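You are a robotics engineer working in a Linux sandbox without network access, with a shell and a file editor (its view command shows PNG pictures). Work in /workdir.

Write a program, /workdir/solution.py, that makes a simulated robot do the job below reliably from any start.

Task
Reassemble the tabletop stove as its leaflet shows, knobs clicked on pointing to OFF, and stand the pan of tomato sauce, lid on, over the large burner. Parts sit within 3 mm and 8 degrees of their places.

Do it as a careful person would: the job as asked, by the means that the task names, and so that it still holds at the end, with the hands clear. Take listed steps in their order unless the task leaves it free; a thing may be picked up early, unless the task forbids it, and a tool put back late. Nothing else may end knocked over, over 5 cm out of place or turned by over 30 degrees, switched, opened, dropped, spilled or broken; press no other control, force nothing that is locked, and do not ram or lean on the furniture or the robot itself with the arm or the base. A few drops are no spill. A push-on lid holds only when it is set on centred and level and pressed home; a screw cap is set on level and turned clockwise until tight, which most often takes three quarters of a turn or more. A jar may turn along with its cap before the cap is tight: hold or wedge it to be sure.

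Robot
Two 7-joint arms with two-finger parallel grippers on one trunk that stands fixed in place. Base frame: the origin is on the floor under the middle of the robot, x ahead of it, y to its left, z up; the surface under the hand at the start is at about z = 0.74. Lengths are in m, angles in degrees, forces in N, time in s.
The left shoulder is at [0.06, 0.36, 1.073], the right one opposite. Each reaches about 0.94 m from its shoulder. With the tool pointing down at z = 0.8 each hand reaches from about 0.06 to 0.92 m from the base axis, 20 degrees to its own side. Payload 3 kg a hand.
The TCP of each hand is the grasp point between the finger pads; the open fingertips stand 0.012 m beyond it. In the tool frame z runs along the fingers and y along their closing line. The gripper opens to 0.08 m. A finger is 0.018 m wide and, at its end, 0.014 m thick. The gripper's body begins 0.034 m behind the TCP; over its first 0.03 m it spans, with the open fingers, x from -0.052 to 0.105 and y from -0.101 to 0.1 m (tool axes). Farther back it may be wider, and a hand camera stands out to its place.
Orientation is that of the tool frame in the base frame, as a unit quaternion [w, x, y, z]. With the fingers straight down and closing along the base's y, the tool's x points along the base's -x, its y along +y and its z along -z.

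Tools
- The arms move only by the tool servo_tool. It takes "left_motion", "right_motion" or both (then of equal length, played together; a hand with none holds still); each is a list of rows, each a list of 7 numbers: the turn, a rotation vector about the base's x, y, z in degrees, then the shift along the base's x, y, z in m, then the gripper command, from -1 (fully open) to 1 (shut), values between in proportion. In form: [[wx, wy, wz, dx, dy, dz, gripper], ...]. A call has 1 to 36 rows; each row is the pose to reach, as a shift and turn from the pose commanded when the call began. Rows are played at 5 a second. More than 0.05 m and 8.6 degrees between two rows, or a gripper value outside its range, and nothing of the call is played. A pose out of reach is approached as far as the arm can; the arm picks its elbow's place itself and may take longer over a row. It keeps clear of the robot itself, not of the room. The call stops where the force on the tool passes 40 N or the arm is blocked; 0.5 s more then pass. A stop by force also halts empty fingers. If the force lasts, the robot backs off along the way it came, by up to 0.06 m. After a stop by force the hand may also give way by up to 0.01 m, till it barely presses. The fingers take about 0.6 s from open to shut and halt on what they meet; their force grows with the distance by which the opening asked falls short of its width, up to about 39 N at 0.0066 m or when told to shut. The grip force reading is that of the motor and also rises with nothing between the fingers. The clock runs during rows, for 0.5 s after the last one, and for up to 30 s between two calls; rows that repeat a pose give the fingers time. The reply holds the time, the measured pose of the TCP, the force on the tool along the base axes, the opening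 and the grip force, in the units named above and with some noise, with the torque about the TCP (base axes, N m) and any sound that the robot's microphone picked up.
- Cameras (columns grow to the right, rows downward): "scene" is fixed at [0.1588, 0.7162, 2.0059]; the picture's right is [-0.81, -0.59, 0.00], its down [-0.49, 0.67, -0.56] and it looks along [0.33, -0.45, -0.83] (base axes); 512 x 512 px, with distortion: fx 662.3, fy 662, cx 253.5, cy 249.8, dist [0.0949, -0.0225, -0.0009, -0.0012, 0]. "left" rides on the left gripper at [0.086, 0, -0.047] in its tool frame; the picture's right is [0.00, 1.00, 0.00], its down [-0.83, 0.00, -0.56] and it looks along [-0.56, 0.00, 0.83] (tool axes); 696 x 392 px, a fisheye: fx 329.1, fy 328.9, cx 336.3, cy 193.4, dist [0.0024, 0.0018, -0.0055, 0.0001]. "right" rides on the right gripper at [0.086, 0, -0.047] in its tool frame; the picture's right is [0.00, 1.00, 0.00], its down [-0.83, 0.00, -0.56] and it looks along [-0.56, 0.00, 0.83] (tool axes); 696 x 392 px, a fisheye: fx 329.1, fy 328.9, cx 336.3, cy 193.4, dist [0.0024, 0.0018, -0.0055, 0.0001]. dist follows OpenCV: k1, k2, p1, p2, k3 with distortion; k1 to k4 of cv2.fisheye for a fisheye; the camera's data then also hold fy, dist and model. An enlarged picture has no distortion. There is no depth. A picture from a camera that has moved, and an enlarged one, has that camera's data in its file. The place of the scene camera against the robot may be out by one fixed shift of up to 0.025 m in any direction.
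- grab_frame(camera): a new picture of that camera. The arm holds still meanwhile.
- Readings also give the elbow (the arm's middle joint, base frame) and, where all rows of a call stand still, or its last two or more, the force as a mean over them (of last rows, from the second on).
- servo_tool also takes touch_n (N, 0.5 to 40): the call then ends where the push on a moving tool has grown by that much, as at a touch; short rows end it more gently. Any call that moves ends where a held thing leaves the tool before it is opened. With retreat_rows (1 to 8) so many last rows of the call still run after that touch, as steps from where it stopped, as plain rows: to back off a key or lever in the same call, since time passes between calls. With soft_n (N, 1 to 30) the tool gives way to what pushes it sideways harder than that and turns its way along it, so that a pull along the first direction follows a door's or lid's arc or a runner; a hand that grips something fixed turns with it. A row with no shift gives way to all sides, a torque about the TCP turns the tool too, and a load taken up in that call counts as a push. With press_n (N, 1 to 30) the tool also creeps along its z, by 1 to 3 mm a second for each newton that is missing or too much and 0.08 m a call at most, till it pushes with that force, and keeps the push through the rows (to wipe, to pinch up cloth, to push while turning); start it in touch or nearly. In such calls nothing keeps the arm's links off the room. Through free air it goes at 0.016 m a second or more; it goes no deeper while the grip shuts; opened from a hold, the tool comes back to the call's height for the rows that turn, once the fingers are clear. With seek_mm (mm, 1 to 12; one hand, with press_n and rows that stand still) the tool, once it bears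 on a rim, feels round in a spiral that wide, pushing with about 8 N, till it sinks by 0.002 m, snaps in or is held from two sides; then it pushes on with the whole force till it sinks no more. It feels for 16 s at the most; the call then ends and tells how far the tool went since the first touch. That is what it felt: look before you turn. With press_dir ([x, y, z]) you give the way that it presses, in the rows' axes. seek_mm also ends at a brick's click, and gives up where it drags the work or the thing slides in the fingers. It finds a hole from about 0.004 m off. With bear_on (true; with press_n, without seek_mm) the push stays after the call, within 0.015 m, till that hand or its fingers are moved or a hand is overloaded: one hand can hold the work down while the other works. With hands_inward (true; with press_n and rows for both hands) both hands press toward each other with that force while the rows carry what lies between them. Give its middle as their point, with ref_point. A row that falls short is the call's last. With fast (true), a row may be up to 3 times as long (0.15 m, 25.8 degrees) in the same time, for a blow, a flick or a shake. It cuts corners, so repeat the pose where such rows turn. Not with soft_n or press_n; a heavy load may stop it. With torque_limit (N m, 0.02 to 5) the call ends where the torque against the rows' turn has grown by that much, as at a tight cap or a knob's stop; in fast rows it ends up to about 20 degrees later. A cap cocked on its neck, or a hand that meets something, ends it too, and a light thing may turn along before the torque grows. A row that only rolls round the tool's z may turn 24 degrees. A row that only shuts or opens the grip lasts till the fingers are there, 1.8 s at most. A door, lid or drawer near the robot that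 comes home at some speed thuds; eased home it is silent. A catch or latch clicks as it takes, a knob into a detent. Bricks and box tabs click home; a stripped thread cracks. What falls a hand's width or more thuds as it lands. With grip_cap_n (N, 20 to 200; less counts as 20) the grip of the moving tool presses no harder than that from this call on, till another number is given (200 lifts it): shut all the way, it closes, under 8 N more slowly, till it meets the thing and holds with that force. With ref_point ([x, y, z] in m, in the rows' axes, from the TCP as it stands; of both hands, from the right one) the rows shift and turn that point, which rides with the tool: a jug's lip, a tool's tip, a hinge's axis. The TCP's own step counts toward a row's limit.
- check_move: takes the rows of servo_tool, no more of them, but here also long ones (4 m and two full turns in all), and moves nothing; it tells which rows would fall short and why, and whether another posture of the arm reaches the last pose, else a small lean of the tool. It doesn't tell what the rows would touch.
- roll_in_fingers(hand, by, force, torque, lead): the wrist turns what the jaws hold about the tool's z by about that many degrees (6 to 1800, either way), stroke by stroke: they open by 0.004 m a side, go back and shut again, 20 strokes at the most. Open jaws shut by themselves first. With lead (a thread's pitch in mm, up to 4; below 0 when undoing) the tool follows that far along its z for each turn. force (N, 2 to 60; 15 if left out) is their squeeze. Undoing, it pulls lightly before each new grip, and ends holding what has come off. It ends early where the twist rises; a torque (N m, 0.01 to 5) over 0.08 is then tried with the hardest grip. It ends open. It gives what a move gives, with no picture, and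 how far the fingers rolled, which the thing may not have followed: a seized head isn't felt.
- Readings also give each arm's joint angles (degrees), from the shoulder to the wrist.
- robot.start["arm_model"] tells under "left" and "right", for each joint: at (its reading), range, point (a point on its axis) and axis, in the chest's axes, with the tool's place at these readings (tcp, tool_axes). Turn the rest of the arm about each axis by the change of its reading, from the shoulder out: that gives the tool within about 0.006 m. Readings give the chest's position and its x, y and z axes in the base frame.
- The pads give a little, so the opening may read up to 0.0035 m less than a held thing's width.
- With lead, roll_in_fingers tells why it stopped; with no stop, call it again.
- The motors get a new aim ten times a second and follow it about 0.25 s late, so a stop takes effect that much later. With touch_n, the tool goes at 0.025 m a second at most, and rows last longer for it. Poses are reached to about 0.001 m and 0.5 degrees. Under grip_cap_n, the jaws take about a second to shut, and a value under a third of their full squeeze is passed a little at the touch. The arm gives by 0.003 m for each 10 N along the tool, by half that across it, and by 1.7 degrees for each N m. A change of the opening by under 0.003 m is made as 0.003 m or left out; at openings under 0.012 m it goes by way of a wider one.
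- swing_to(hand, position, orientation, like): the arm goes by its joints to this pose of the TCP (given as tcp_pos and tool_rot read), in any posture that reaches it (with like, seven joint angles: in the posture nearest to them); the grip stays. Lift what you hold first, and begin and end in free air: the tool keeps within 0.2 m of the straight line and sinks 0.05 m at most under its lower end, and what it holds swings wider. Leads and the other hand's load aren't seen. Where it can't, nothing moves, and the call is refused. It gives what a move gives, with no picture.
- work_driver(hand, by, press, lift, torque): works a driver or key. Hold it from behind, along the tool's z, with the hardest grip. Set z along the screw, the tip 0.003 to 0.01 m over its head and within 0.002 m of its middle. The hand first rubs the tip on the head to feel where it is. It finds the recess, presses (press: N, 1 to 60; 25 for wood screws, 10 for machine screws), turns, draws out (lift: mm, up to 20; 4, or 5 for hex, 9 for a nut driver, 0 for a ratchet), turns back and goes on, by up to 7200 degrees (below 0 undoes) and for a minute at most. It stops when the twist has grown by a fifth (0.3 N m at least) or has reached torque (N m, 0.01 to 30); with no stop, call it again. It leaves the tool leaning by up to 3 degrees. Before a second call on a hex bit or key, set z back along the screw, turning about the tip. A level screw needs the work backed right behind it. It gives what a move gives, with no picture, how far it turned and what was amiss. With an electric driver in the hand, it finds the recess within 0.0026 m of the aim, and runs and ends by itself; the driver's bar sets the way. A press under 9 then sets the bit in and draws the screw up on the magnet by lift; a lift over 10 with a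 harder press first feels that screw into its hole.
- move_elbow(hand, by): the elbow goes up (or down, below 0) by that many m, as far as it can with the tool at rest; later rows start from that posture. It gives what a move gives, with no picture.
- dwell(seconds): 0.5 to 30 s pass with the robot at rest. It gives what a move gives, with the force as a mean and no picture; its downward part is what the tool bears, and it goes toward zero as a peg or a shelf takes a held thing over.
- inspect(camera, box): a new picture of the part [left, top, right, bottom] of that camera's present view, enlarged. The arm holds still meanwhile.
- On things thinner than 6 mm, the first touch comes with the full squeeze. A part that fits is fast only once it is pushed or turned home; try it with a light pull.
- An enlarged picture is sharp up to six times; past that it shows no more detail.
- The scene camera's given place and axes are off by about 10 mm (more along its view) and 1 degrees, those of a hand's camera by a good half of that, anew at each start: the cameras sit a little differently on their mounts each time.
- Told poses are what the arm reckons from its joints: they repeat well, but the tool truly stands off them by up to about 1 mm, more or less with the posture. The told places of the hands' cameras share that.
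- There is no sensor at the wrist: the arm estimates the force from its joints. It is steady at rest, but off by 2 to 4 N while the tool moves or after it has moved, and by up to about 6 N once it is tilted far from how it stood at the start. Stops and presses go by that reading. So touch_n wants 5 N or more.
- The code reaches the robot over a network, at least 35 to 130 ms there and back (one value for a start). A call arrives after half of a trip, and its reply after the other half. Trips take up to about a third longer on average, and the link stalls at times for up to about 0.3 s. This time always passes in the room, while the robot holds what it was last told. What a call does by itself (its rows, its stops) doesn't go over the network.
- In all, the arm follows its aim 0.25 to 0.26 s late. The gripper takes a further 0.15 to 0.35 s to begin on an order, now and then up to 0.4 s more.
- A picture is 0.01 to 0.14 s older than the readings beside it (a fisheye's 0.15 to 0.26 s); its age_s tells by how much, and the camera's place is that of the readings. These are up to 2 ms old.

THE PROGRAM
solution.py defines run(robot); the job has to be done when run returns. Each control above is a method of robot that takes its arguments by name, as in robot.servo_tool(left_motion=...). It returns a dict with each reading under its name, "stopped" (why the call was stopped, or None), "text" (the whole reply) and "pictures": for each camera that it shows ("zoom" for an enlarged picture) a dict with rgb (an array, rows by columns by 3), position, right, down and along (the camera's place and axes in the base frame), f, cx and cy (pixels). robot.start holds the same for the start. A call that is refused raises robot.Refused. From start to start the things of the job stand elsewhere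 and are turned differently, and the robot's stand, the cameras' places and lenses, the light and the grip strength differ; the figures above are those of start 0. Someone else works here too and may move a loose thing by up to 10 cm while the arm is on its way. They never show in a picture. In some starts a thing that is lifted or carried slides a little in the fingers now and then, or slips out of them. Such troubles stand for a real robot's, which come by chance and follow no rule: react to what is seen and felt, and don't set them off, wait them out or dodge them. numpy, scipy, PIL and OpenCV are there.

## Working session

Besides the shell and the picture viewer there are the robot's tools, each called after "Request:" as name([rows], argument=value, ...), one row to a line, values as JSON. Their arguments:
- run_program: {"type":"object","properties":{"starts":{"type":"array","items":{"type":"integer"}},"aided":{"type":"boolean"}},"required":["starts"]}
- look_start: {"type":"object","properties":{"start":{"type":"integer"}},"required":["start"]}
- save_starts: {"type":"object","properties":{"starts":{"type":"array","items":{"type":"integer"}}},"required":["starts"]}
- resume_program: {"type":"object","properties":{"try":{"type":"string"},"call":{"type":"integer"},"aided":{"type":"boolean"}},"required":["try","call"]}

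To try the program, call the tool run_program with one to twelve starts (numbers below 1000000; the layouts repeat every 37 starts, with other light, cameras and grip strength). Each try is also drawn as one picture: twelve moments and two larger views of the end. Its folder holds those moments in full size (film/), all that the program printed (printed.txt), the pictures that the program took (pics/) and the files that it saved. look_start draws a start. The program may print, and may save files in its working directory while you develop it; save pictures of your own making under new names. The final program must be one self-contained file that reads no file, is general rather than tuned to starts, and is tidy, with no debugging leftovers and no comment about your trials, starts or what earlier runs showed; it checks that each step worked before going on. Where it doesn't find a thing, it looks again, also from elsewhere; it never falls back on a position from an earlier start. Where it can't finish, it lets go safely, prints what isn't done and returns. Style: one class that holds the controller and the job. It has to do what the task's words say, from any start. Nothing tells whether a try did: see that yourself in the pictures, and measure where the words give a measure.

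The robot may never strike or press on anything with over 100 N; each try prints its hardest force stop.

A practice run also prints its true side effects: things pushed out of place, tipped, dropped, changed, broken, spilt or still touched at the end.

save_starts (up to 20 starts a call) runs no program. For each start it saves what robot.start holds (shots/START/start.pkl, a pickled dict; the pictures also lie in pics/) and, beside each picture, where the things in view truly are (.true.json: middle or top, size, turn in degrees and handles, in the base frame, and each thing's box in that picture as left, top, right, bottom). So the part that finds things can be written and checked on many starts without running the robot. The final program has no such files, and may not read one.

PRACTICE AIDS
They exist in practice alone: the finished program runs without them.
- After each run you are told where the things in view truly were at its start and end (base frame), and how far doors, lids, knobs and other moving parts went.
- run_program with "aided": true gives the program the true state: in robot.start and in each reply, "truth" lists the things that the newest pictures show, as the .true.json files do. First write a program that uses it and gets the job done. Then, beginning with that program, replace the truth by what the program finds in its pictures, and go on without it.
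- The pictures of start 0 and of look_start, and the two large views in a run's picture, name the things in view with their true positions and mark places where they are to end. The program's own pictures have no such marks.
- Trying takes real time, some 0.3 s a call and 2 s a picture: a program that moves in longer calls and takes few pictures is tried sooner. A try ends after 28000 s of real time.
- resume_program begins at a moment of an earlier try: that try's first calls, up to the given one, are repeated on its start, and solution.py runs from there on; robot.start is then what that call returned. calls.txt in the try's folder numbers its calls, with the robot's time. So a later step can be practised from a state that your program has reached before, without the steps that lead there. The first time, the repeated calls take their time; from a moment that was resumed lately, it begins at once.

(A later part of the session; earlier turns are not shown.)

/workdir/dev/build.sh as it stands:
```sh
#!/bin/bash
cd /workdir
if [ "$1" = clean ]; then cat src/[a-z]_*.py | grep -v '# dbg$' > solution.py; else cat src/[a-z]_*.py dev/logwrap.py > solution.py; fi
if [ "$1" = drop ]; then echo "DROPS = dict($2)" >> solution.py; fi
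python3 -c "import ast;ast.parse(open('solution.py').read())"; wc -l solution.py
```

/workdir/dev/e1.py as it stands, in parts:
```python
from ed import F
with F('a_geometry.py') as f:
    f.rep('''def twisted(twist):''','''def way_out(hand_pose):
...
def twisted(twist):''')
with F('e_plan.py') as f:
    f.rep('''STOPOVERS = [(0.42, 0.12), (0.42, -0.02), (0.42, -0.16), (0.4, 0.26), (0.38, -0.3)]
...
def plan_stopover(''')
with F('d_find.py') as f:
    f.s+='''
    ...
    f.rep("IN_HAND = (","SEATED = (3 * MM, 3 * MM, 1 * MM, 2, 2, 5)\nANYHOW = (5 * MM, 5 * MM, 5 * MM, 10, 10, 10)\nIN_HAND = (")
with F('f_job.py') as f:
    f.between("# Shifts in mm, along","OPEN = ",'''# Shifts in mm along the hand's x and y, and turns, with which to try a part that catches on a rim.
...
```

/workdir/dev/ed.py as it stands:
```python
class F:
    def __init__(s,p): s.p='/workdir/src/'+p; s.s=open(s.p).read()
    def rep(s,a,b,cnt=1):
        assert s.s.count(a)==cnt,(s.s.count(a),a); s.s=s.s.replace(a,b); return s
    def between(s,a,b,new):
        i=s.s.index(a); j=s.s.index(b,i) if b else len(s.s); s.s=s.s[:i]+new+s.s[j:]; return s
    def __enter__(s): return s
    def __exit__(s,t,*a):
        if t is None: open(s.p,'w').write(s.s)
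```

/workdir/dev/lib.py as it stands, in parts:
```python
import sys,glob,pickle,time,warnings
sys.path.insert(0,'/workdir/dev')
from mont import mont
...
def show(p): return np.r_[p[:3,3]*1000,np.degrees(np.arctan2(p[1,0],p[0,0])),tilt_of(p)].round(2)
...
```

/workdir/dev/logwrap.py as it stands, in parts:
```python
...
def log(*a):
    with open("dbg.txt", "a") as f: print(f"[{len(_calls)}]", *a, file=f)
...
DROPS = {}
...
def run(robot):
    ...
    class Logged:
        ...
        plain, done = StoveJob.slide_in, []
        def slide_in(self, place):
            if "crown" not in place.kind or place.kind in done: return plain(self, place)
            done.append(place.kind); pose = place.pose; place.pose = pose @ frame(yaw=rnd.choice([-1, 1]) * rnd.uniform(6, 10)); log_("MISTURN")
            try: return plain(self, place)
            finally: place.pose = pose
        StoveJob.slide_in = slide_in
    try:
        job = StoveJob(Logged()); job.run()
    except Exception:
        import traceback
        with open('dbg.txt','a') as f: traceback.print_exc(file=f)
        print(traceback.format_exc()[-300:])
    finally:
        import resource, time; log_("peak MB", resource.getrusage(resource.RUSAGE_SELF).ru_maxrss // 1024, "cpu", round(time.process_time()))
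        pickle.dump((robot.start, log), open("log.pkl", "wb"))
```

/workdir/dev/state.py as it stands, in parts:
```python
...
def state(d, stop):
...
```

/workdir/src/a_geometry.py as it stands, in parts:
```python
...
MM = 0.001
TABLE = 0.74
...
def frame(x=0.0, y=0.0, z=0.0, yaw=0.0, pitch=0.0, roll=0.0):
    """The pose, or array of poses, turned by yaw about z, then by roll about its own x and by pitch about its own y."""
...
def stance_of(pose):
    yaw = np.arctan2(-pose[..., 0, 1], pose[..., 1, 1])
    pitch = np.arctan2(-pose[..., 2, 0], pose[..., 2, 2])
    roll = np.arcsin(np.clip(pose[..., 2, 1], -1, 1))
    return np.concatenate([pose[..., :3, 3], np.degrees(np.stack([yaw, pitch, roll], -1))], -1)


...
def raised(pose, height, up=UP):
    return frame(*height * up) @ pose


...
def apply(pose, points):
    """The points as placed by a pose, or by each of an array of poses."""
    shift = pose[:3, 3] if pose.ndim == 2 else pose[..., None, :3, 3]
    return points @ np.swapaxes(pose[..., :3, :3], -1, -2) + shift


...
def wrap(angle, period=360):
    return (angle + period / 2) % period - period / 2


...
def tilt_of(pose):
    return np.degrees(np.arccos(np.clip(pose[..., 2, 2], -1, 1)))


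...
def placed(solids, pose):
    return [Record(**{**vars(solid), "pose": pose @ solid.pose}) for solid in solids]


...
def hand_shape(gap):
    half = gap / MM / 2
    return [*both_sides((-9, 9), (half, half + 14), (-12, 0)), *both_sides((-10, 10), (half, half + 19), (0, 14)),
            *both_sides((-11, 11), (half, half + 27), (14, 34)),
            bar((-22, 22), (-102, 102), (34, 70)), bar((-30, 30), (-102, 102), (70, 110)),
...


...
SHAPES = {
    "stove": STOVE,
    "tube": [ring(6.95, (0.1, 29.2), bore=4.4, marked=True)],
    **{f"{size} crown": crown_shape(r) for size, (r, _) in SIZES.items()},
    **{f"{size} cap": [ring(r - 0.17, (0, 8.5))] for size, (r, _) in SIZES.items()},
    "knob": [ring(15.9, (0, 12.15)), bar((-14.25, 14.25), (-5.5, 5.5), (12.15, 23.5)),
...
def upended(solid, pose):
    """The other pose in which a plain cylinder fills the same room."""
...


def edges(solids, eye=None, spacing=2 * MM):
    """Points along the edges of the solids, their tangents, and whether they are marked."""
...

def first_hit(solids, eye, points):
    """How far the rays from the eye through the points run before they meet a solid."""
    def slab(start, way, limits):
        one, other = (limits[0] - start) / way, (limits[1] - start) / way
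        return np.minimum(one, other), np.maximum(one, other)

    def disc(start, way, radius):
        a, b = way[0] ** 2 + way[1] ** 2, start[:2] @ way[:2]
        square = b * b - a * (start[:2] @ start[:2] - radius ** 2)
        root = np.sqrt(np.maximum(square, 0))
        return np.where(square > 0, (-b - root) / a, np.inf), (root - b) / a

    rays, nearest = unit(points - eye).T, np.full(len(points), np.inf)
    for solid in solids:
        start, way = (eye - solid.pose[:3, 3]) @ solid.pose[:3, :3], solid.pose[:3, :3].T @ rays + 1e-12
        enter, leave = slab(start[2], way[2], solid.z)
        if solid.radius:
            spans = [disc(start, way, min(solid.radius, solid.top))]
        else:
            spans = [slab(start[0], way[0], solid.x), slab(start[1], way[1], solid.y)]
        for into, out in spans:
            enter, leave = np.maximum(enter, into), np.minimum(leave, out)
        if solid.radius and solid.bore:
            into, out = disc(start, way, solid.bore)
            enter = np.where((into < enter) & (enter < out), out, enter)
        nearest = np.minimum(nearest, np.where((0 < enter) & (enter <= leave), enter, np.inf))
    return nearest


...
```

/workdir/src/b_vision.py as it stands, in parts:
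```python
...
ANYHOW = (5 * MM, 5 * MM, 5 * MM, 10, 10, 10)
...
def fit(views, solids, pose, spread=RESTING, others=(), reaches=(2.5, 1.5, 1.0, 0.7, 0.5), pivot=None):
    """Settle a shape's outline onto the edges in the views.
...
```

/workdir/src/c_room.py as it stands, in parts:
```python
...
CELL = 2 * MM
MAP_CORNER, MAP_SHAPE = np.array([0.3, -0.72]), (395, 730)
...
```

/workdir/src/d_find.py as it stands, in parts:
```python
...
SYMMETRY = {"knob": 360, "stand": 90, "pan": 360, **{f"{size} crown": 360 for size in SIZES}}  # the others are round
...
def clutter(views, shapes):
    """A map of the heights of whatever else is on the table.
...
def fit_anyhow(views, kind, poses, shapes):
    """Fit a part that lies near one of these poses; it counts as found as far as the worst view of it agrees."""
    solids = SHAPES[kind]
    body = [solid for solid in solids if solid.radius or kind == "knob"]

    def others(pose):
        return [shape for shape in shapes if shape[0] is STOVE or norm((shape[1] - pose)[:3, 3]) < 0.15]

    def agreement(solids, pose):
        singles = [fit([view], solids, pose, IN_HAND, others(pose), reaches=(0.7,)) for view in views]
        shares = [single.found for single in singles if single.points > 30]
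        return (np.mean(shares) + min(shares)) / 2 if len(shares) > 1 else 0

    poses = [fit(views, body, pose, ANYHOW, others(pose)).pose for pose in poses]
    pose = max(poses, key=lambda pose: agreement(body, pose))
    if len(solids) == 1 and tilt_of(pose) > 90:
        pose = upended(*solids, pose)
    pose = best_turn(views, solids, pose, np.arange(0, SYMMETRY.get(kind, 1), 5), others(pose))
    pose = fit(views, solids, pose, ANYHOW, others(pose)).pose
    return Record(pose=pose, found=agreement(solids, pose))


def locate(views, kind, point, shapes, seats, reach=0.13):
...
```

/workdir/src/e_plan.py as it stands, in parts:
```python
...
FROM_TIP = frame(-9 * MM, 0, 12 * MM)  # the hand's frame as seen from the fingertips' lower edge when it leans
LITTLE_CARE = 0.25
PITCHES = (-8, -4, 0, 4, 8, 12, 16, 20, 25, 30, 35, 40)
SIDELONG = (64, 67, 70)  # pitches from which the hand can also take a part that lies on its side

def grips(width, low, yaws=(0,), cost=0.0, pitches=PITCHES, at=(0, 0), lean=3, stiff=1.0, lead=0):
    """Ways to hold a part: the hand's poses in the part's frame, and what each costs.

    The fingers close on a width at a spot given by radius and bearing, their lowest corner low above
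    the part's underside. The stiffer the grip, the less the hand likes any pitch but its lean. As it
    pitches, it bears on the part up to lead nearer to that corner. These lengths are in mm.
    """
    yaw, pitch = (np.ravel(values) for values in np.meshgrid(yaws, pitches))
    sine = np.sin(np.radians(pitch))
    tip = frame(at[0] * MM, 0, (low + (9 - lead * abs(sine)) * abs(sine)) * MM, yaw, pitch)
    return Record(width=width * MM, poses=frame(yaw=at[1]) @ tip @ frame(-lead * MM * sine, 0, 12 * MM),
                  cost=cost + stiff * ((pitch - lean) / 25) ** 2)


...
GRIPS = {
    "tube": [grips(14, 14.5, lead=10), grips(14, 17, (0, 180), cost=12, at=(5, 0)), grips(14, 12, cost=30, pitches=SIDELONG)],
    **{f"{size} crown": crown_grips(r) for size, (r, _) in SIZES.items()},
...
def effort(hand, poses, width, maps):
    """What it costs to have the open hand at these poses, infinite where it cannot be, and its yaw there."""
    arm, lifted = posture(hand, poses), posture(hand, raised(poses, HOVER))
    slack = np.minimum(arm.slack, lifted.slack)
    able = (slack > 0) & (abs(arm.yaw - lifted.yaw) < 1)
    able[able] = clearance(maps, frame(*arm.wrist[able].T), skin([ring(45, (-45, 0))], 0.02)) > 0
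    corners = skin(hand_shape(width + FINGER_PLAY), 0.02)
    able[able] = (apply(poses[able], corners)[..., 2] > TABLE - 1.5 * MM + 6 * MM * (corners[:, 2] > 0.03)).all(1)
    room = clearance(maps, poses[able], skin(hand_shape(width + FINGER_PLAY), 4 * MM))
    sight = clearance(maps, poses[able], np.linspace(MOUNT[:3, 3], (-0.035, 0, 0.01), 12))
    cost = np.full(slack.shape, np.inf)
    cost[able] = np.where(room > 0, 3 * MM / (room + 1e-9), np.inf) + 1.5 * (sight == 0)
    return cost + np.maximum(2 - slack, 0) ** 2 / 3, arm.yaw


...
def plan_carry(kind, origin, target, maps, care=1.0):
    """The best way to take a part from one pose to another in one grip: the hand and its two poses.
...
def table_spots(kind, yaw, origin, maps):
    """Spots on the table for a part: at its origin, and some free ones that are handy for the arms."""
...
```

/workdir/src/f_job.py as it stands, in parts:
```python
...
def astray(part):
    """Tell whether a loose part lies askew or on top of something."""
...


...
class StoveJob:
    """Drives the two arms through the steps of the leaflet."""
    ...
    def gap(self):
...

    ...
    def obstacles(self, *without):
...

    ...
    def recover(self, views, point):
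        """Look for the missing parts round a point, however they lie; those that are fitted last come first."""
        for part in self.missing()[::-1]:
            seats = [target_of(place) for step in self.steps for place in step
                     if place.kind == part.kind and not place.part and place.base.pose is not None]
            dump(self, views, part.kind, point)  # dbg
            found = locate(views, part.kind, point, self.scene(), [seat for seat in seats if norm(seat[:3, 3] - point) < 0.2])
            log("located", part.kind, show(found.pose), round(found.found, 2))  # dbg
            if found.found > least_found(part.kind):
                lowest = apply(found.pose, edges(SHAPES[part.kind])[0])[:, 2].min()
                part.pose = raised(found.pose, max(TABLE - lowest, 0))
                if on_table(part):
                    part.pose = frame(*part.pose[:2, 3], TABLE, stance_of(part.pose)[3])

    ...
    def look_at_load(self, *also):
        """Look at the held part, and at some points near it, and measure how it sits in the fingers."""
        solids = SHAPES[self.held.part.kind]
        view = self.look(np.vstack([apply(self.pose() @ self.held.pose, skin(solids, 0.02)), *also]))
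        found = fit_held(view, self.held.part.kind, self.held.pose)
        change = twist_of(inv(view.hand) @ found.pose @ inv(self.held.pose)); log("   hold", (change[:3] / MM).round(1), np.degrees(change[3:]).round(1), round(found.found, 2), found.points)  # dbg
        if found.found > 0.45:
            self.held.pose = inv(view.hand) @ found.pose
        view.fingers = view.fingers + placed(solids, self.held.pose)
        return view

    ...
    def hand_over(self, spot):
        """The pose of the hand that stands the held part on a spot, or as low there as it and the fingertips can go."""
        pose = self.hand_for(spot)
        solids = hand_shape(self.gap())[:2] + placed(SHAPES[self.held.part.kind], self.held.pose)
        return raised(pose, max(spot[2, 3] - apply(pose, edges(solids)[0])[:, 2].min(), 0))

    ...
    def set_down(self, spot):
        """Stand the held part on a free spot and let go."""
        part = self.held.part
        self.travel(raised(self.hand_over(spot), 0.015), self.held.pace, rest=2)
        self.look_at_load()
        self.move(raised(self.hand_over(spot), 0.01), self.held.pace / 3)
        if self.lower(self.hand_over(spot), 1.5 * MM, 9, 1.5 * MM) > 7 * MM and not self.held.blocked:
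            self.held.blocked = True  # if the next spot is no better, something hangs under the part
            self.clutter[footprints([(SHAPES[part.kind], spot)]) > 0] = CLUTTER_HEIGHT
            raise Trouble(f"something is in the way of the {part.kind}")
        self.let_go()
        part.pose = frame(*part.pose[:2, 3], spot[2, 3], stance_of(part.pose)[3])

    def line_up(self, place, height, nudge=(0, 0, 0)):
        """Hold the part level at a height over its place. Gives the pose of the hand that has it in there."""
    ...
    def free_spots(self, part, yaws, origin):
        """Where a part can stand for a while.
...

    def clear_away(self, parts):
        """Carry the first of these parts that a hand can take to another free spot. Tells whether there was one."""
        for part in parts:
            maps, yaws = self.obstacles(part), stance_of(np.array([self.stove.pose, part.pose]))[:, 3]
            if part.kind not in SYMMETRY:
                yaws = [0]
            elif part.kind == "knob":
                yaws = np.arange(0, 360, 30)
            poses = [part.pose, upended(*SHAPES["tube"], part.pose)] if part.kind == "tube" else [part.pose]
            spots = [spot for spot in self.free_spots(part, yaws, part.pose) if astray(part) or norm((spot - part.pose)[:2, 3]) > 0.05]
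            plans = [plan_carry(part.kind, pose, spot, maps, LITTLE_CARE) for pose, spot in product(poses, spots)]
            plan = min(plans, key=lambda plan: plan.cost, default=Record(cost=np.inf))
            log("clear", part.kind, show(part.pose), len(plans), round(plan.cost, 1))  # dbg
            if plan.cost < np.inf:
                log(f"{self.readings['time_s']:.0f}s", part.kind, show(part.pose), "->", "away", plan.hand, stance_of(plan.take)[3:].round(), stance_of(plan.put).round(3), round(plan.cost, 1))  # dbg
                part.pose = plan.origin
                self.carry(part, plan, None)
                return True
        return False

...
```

View /workdir/runs/024_start225/film.png

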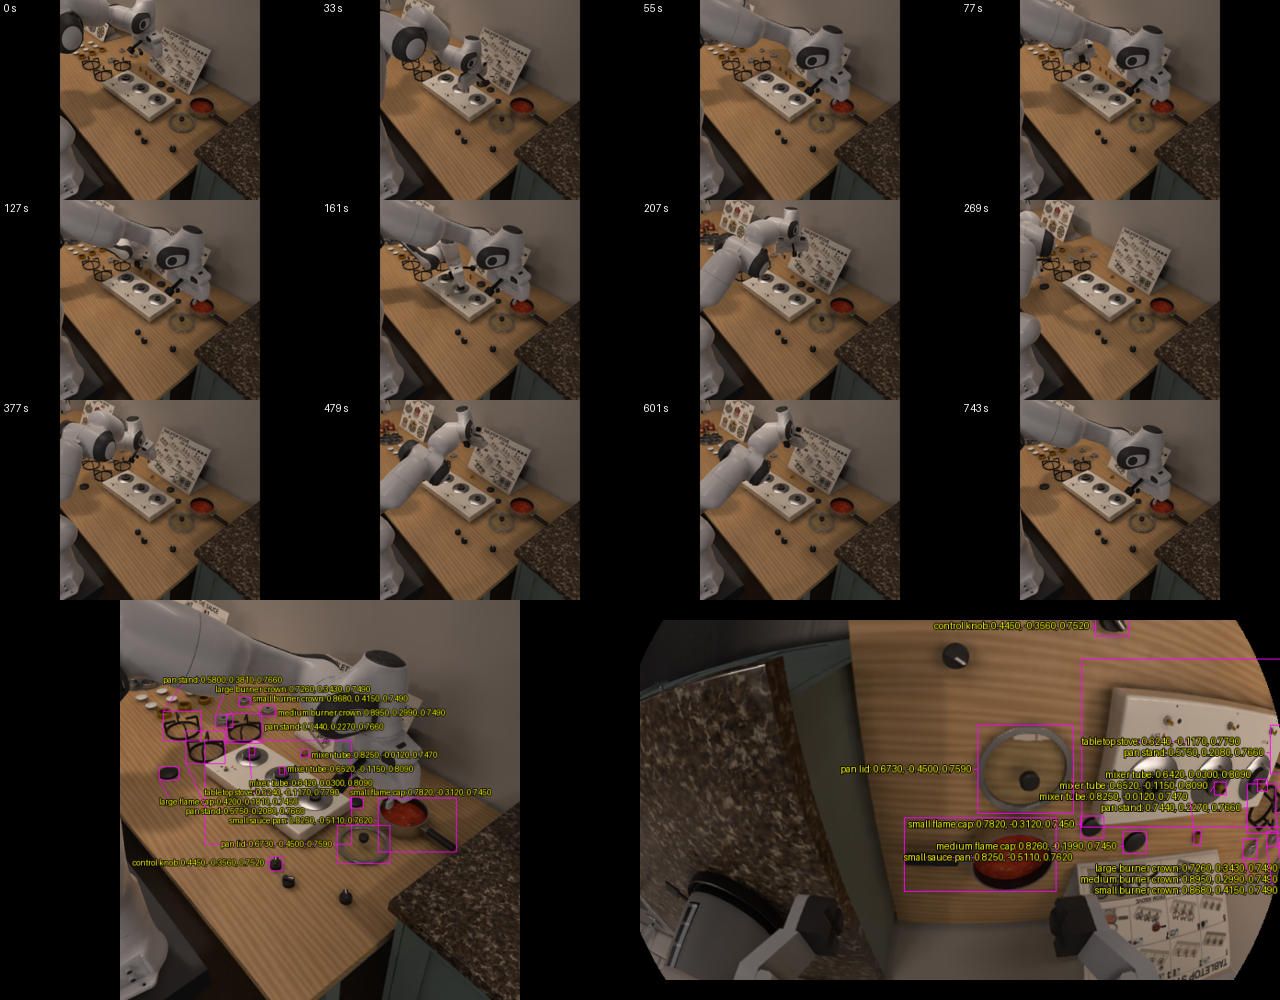

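```bash
cd /workdir && cat > /tmp/e.py <<'EOF'
import sys; sys.path.insert(0,'/workdir/dev')
from ed import F
with F('d_find.py') as f:
    f.rep('''    pose = fit(views, solids, pose, ANYHOW, others(pose)).pose
    return Record(pose=pose, found=agreement(solids, pose))''','''    pose = fit(views, solids, pose, ANYHOW, others(pose)).pose
    if kind not in SYMMETRY:
        pose = frame(*pose[:3, 3], np.degrees(np.arctan2(pose[1, 2], pose[0, 2])), tilt_of(pose))
    return Record(pose=pose, found=agreement(solids, pose))''')
with F('e_plan.py') as f:
    f.rep('''LITTLE_CARE = 0.25
''','''ON_FLANK = frame(-7 * MM, 0, 14.6 * MM, 0, 90)  # the frame under the middle of a lying tube, in its own
LITTLE_CARE = 0.25
''')
    f.rep('''lean=3, stiff=1.0, lead=0):''','''lean=3, stiff=1.0, lead=0, within=np.eye(4)):''')
    f.rep('''poses=frame(yaw=at[1]) @ tip @ frame(-lead * MM * sine, 0, 12 * MM),''','''poses=within @ frame(yaw=at[1]) @ tip @ frame(-lead * MM * sine, 0, 12 * MM),''')
    f.rep('''grips(14, 12, cost=30, pitches=SIDELONG)],''','''grips(14, 12, cost=30, pitches=SIDELONG),
             grips(14, 1.5, (0, 180), cost=32, lead=10, within=ON_FLANK)],''')
    f.rep('''    able = (slack > 0) & (abs(arm.yaw - lifted.yaw) < 1)''','''    able = (slack > 0) & (abs(arm.yaw - lifted.yaw) < 1) & (tilt_of(poses) < max(SIDELONG) + 2)''')
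with F('f_job.py') as f:
    f.rep('''        solids = hand_shape(self.gap())[:2] + placed(SHAPES[self.held.part.kind], self.held.pose)
        return raised(pose, max(spot[2, 3] - apply(pose, edges(solids)[0])[:, 2].min(), 0))''','''        solids = SHAPES[self.held.part.kind]
        load = hand_shape(self.gap())[:2] + placed(solids, self.held.pose)
        return raised(pose, max(underside(solids, spot) - underside(load, pose), 0))''')
    f.rep('''        part.pose = frame(*part.pose[:2, 3], spot[2, 3], stance_of(part.pose)[3])

    def line_up''','''        part.pose = frame(*(part.pose - spot)[:2, 3]) @ spot

    def line_up''')
    f.rep('''                lowest = apply(found.pose, edges(SHAPES[part.kind])[0])[:, 2].min()
                part.pose = raised(found.pose, max(TABLE - lowest, 0))''','''                part.pose = raised(found.pose, max(TABLE - underside(SHAPES[part.kind], found.pose), 0))''')
    f.between('''    def clear_away(self, parts):''','''            log("clear", part.kind''','''    def plan_away(self, part):
        """The best way to carry a part to another free spot. A tube that cannot be stood up is laid where it can."""
        maps, yaws = self.obstacles(part), stance_of(np.array([self.stove.pose, part.pose]))[:, 3]
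        if part.kind not in SYMMETRY:
            yaws = [0]
        elif part.kind == "knob":
            yaws = np.arange(0, 360, 30)
        poses = [part.pose, upended(*SHAPES["tube"], part.pose)] if part.kind == "tube" else [part.pose]

        def best(spots):
            plans = [plan_carry(part.kind, pose, spot, maps, LITTLE_CARE) for pose, spot in product(poses, spots)]
            return min(plans, key=lambda plan: plan.cost, default=Record(cost=np.inf))

        plan = best(spot for spot in self.free_spots(part, yaws, part.pose) if astray(part) or norm((spot - part.pose)[:2, 3]) > 0.05)
        if plan.cost == np.inf and part.kind == "tube" and tilt_of(part.pose) > 45:
            plan = best(frame(*spot, 90) @ inv(ON_FLANK) for spot in table_spots("lid", 0, part.pose, maps)[1:])
        return plan

    def clear_away(self, parts):
        """Carry the first of these parts that a hand can take to another free spot. Tells whether there was one."""
        for part in parts:
            plan = self.plan_away(part)
''')
    f.rep('''show(part.pose), len(plans), round(plan.cost, 1))  # dbg''','''show(part.pose), round(plan.cost, 1))  # dbg''')
with F('a_geometry.py') as f:
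    f.rep('''def first_hit(solids, eye, points):''','''def underside(solids, pose):
    """The height of the lowest point of the solids."""
    return apply(pose, edges(solids)[0])[:, 2].min()


def first_hit(solids, eye, points):''')
EOF
python3 /tmp/e.py && cd dev && cat > t_lying.py <<'EOF'
from lib import *
import lib, state
lib.log=lambda *a:None
S=state.state('../runs/024_start225',100)
class R: start={}; Refused=Exception
job=StoveJob(R); vars(job).update(S)
tube=[q for q in job.parts if q.kind=='tube' and not q.place][0]; rng=np.random.default_rng(int(sys.argv[1]))
print(show(job.stove.pose), MAP_CORNER[0]+CELL*np.argmax(job.clutter[:,int(0.72/CELL)]>0))
def desc(p): return 'NONE' if p.cost==np.inf else f"{p.hand} take {stance_of(p.take)[3:].round()} put {stance_of(p.put).round(2)} {'LAY' if tilt_of(p.target)>45 else 'up'} {p.cost:.1f}"
for k in range(int(sys.argv[2])):
    x,y,b=(0.825,-0.012,-155) if k==0 else (rng.uniform(0.745,0.875),rng.uniform(-0.08,0.13),rng.uniform(0,360))
    tube.pose=frame(x,y,TABLE+0.007,b,90)@frame(z=-0.0146)
    t0=time.time(); p=job.plan_away(tube); print(round(x,3),round(y,3),round(wrap(b,180)),desc(p),round(time.time()-t0),flush=True)
    if p.cost<np.inf and tilt_of(p.target)>45:
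        tube.pose=p.target@p.turn; print('      then',desc(job.plan_away(tube)))
EOF
timeout 280 python3 t_lying.py 1 1; (timeout 250 python3 t_lying.py 1 20 > /tmp/a.txt &  timeout 250 python3 t_lying.py 2 20 > /tmp/b.txt; wait); cat /tmp/a.txt /tmp/b.txt
```

```text
Setback: the tube slipped out of the fingers.
[ 624.41 -116.49  790.24    4.1     0.02] 0.8799999999999999
0.825 -0.012 25 right take [-155.   20.    0.] put [ 0.42  0.22  0.76 90.   20.    0.  ] LAY 10.5 3
      then left take [ 90. -26. -10.] put [   0.52    0.07    0.82 -150.     64.      0.  ] up 10.4
[ 624.41 -116.49  790.24    4.1     0.02] 0.8799999999999999
0.825 -0.012 25 right take [-155.   20.    0.] put [ 0.42  0.22  0.76 90.   20.    0.  ] LAY 10.5 3
      then left take [ 90. -26. -10.] put [   0.52    0.07    0.82 -150.     64.      0.  ] up 10.4
0.812 0.12 52 left take [-128.   25.   -0.] put [  0.42   0.18   0.76 -90.    25.     0.  ] LAY 9.5 3
      then right take [-90. -26.  10.] put [  0.52   0.08   0.82 170.    64.     0.  ] up 10.3
0.868 -0.015 -28 NONE 3
0.853 0.006 18 right take [-162.   30.    0.] put [ 0.4   0.12  0.76 90.   30.    0.  ] LAY 12.2 3
      then right take [-90. -26.  10.] put [  0.52   0.08   0.82 170.    64.     0.  ] up 10.1
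0.749 0.078 14 left take [-166.   -0.   -0.] put [  0.42   0.16   0.75 -90.    -0.     0.  ] LAY 10.5 3
      then right take [-90. -26.  10.] put [  0.52   0.08   0.82 170.    64.     0.  ] up 10.2
0.788 0.086 -71 NONE 3
0.804 -0.052 -35 NONE 3
0.771 -0.025 -90 NONE 3
0.781 0.022 -7 left take [173.   4.  -0.] put [  0.42  -0.22   0.75 -90.     4.     0.  ] LAY 11.1 3
      then right take [-90. -26.  10.] put [  0.52   0.08   0.82 160.    64.     0.  ] up 10.8
0.87 0.072 15 NONE 2
0.781 -0.046 -11 right take [169.  -0.   0.] put [ 0.42  0.34  0.75 90.   -0.    0.  ] LAY 10.8 3
      then right take [ 90. -26.  10.] put [  0.52   0.08   0.82 110.    64.     0.  ] up 10.0
0.812 -0.056 44 NONE 3
0.846 0.049 -30 left take [-30. -20. -10.] put [ 0.7   0.1   0.81 60.   70.    0.  ] up 10.9 2
0.75 0.031 -15 NONE 3
0.753 0.055 -53 NONE 3
0.822 -0.025 -58 NONE 2
0.811 0.027 -89 NONE 3
0.764 0.092 66 left take [-114.  -23.    0.] put [   0.52    0.07    0.82 -150.     67.      0.  ] up 10.3 2
0.847 -0.04 -71 NONE 2
0.77 -0.063 -52 NONE 3
[ 624.41 -116.49  790.24    4.1     0.02] 0.8799999999999999
0.825 -0.012 25 right take [-155.   20.    0.] put [ 0.42  0.22  0.76 90.   20.    0.  ] LAY 10.5 2
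      then left take [ 90. -26. -10.] put [   0.52    0.07    0.82 -150.     64.      0.  ] up 10.4
0.779 -0.017 -67 NONE 3
0.757 0.046 82 NONE 3
0.769 -0.068 -81 NONE 3
0.83 0.038 54 NONE 3
0.801 0.061 -28 left take [152.   8.  -0.] put [  0.42  -0.22   0.75 -90.     8.     0.  ] LAY 11.0 3
      then right take [-90. -26.  10.] put [  0.52   0.08   0.82 160.    64.     0.  ] up 10.8
0.827 0.123 66 left take [ 66. -20. -10.] put [ 0.7   0.1   0.81 60.   70.    0.  ] up 11.6 2
0.796 -0.041 -55 NONE 3
0.811 0.107 -81 left take [-81. -23. -10.] put [   0.52    0.07    0.82 -150.     67.      0.  ] up 11.6 2
0.786 0.114 -10 NONE 3
0.835 -0.057 38 NONE 3
0.771 0.106 65 left take [65. 20. -0.] put [  0.42   0.18   0.76 -90.    20.     0.  ] LAY 10.7 3
      then right take [-90. -26.  10.] put [  0.52   0.08   0.82 170.    64.     0.  ] up 10.3
0.855 0.055 -34 left take [-34. -26. -10.] put [ 0.7   0.1   0.82 60.   64.    0.  ] up 10.8 1
0.812 0.045 -50 left take [-50. -23. -10.] put [ 0.7   0.1   0.82 60.   67.    0.  ] up 10.5 2
0.802 0.107 41 left take [-139.   -0.   -0.] put [  0.42   0.3    0.75 -90.    -0.     0.  ] LAY 9.4 3
      then left take [-90. -26. -10.] put [   0.52    0.07    0.82 -130.     64.      0.  ] up 10.1
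0.853 0.025 69 NONE 3
0.789 0.03 78 NONE 3
0.758 -0.072 73 NONE 2
0.804 0.109 -59 NONE 2
0.795 0.124 33 NONE 3
```

```bash
cd /workdir && cat > /tmp/e.py <<'EOF'
import sys; sys.path.insert(0,'/workdir/dev')
from ed import F
with F('e_plan.py') as f:
    f.rep('''             grips(14, 1.5, (0, 180), cost=32, lead=10, within=ON_FLANK)],''','''             *(grips(width, low, (yaw, yaw + 180), cost=30 + 2 * low, lead=10, within=ON_FLANK)
               for width, low, yaw in ((14, 1.5, 0), (14, 4, 0), (29.2, 2, 90), (29.2, 7, 90)))],''')
EOF
python3 /tmp/e.py && cd dev && (timeout 280 python3 t_lying.py 1 20 > /tmp/a.txt &  timeout 280 python3 t_lying.py 2 20 > /tmp/b.txt; wait); cat /tmp/a.txt /tmp/b.txt | grep -v "then.*up"
```

```text
[ 624.41 -116.49  790.24    4.1     0.02] 0.8799999999999999
0.825 -0.012 25 left take [-155.   40.   -0.] put [  0.69   0.1    0.81 -80.   -50.     0.  ] up 14.7 2
0.812 0.12 52 left take [-128.   40.   -0.] put [  0.69   0.1    0.81 -80.   -50.     0.  ] up 12.7 2
0.868 -0.015 -28 NONE 4
0.853 0.006 18 left take [-162.   40.   10.] put [  0.69   0.1    0.81 -80.   -50.     0.  ] up 13.3 2
0.749 0.078 14 left take [-166.   -0.   -0.] put [  0.42   0.16   0.75 -90.    -0.     0.  ] LAY 10.8 6
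0.788 0.086 -71 left take [-161.   10.   -0.] put [  0.42   0.16   0.75 180.     0.     0.  ] LAY 9.7 5
0.804 -0.052 -35 left take [145.  25.  10.] put [  0.4    0.08   0.76 -90.    25.    10.  ] LAY 12.6 6
0.771 -0.025 -90 right take [-180.    2.   -0.] put [  0.42  -0.02   0.76 180.     2.    -0.  ] LAY 9.4 5
0.781 0.022 -7 left take [173.   4.  10.] put [  0.42  -0.22   0.76 -90.     4.    10.  ] LAY 11.0 5
0.87 0.072 15 NONE 4
0.781 -0.046 -11 right take [169.  -0.   0.] put [ 0.42  0.34  0.75 90.   -0.    0.  ] LAY 11.0 5
0.812 -0.056 44 NONE 5
0.846 0.049 -30 left take [-30. -20. -10.] put [ 0.7   0.1   0.81 60.   70.    0.  ] up 10.9 2
0.75 0.031 -15 left take [165.  -4.  10.] put [  0.42  -0.22   0.76  90.    -4.   -10.  ] LAY 11.3 5
0.753 0.055 -53 left take [-143.  -15.    0.] put [  0.42  -0.2    0.76 180.    45.    -0.  ] LAY 11.5 5
0.822 -0.025 -58 right take [-148.   18.   -0.] put [  0.42   0.22   0.75 180.    38.    -0.  ] LAY 9.7 5
0.811 0.027 -89 left take [-179.   18.   -0.] put [  0.42  -0.22   0.75 180.    38.    -0.  ] LAY 9.5 4
0.764 0.092 66 left take [-114.  -23.    0.] put [   0.52    0.07    0.82 -150.     67.      0.  ] up 10.3 2
0.847 -0.04 -71 right take [-161.   26.   -0.] put [  0.41   0.22   0.76 180.    46.    -0.  ] LAY 13.5 5
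0.77 -0.063 -52 right take [-142.   -2.    0.] put [  0.41   0.22   0.76 180.    48.    -0.  ] LAY 12.7 5
[ 624.41 -116.49  790.24    4.1     0.02] 0.8799999999999999
0.825 -0.012 25 left take [-155.   40.   -0.] put [  0.69   0.1    0.81 -80.   -50.     0.  ] up 14.7 2
0.779 -0.017 -67 right take [-157.    5.    0.] put [  0.41   0.22   0.76 180.    45.    -0.  ] LAY 12.9 5
0.757 0.046 82 left take [172.  -5.   0.] put [  0.42  -0.2    0.76 180.    45.    -0.  ] LAY 11.1 6
0.769 -0.068 -81 right take [-171.    2.   -0.] put [  0.42  -0.04   0.76 180.     2.     0.  ] LAY 9.5 5
0.83 0.038 54 left take [144.  18.  -0.] put [  0.42  -0.22   0.75 180.    38.    -0.  ] LAY 10.3 5
0.801 0.061 -28 left take [152.   8.  -0.] put [  0.42  -0.22   0.76 -90.     8.    10.  ] LAY 11.2 5
0.827 0.123 66 left take [ 66. -20. -10.] put [ 0.7   0.1   0.81 60.   70.    0.  ] up 11.6 3
0.796 -0.041 -55 right take [-145.    5.   -0.] put [  0.41   0.22   0.76 180.    45.    -0.  ] LAY 13.4 5
0.811 0.107 -81 left take [-81. -23. -10.] put [   0.52    0.07    0.82 -150.     67.      0.  ] up 11.6 2
0.786 0.114 -10 left take [-100.  -18.   -0.] put [  0.42   0.18   0.76 180.     2.     0.  ] LAY 9.9 5
0.835 -0.057 38 right take [-142.   16.   10.] put [  0.4    0.08   0.76  90.    16.   -10.  ] LAY 11.3 5
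0.771 0.106 65 left take [65. 20. -0.] put [  0.42   0.18   0.76 -90.    20.     0.  ] LAY 11.0 5
0.855 0.055 -34 left take [-34. -26. -10.] put [ 0.7   0.1   0.82 60.   64.    0.  ] up 10.8 2
0.812 0.045 -50 left take [-50. -23. -10.] put [ 0.7   0.1   0.82 60.   67.    0.  ] up 10.5 2
0.802 0.107 41 left take [-139.   40.  -10.] put [  0.69   0.1    0.81 -80.   -50.     0.  ] up 13.5 2
0.853 0.025 69 left take [159.  28.  -0.] put [  0.41  -0.22   0.76 180.    48.    -0.  ] LAY 14.2 5
0.789 0.03 78 left take [168.   8.  -0.] put [  0.42  -0.24   0.75 180.    38.    -0.  ] LAY 9.6 5
0.758 -0.072 73 right take [163.  -8.   0.] put [  0.42  -0.02   0.76 180.     2.    -0.  ] LAY 12.4 5
0.804 0.109 -59 left take [-149.   20.   -0.] put [  0.42   0.3    0.75 180.     0.     0.  ] LAY 9.7 5
0.795 0.124 33 left take [-147.   12.  -10.] put [  0.42  -0.18   0.76 -90.    12.    10.  ] LAY 10.8 5
```

```bash
cd /workdir && python3 - <<'EOF'
p='dev/logwrap.py'; s=open(p).read()
s=s.replace('''    try:
        job = StoveJob(Logged())''','''    if DROPS.get("steps"):
        import itertools
        whole = StoveJob.leaflet
        StoveJob.leaflet = lambda self: itertools.islice(whole(self), DROPS["steps"])
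    try:
        job = StoveJob(Logged())''')
s=s.replace('''print(traceback.format_exc()[-300:])''','''print(traceback.format_exc()[-300:])''')
open(p,'w').write(s)
EOF
dev/build.sh drop "tube=0.5,steps=1"; cat dev/sum.py
```

```text
1798 solution.py
import sys,re,pickle,glob,numpy as np
for d in sys.argv[1:]:
    L=open(d+'/dbg.txt').read().split('\n'); st,log=pickle.load(open(d+'/log.pkl','rb'))
    ch=[l for l in L if 'CHECK' in l]
    v=[[float(x) for x in re.findall(r'-?\d+\.?\d*',l.split('CHECK')[1])] for l in ch]
    print('==',d,len(log),'calls; checks',len(ch),'max xy',max([round(np.hypot(*x[:2]),1) for x in v],default=0),'min found',min([x[6] for x in v],default=0),'jams',sum('short' in l and 3<float(l.split('short')[1].split()[0]) for l in L),'seeks',sum('seek_mm' in kw for _,kw,_ in log))
    for k,l in enumerate(L):
        if 'TROUBLE' in l or 'Error' in l or 'miss' in l: 
            i=int(l[1:].split(']')[0]) if l[0]=='[' else 0; x=''
            if 'slipped' in l:
                n,kw,r=log[i-1]; h=[q[:-7] for q in kw if q.endswith('_motion')][0]; x=f"at {np.round(r[h+'_tcp_pos'],2)} {r.get('heard','')}"
            print('  ',l[:110],x)
        if l.split(']')[-1].startswith(' found') and int(l[1:].split(']')[0])>50: print('     ',l[:90])
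        if 'hold' in l and '[' in l[5:]:
            x=[float(x) for x in re.findall(r'-?\d+\.?\d*',l.split('hold')[1])]
            if np.abs(x[:3]).max()>1.6 or np.abs(x[3:6]).max()>2.5 or x[6]<0.55: print('     ',l[:90])
```

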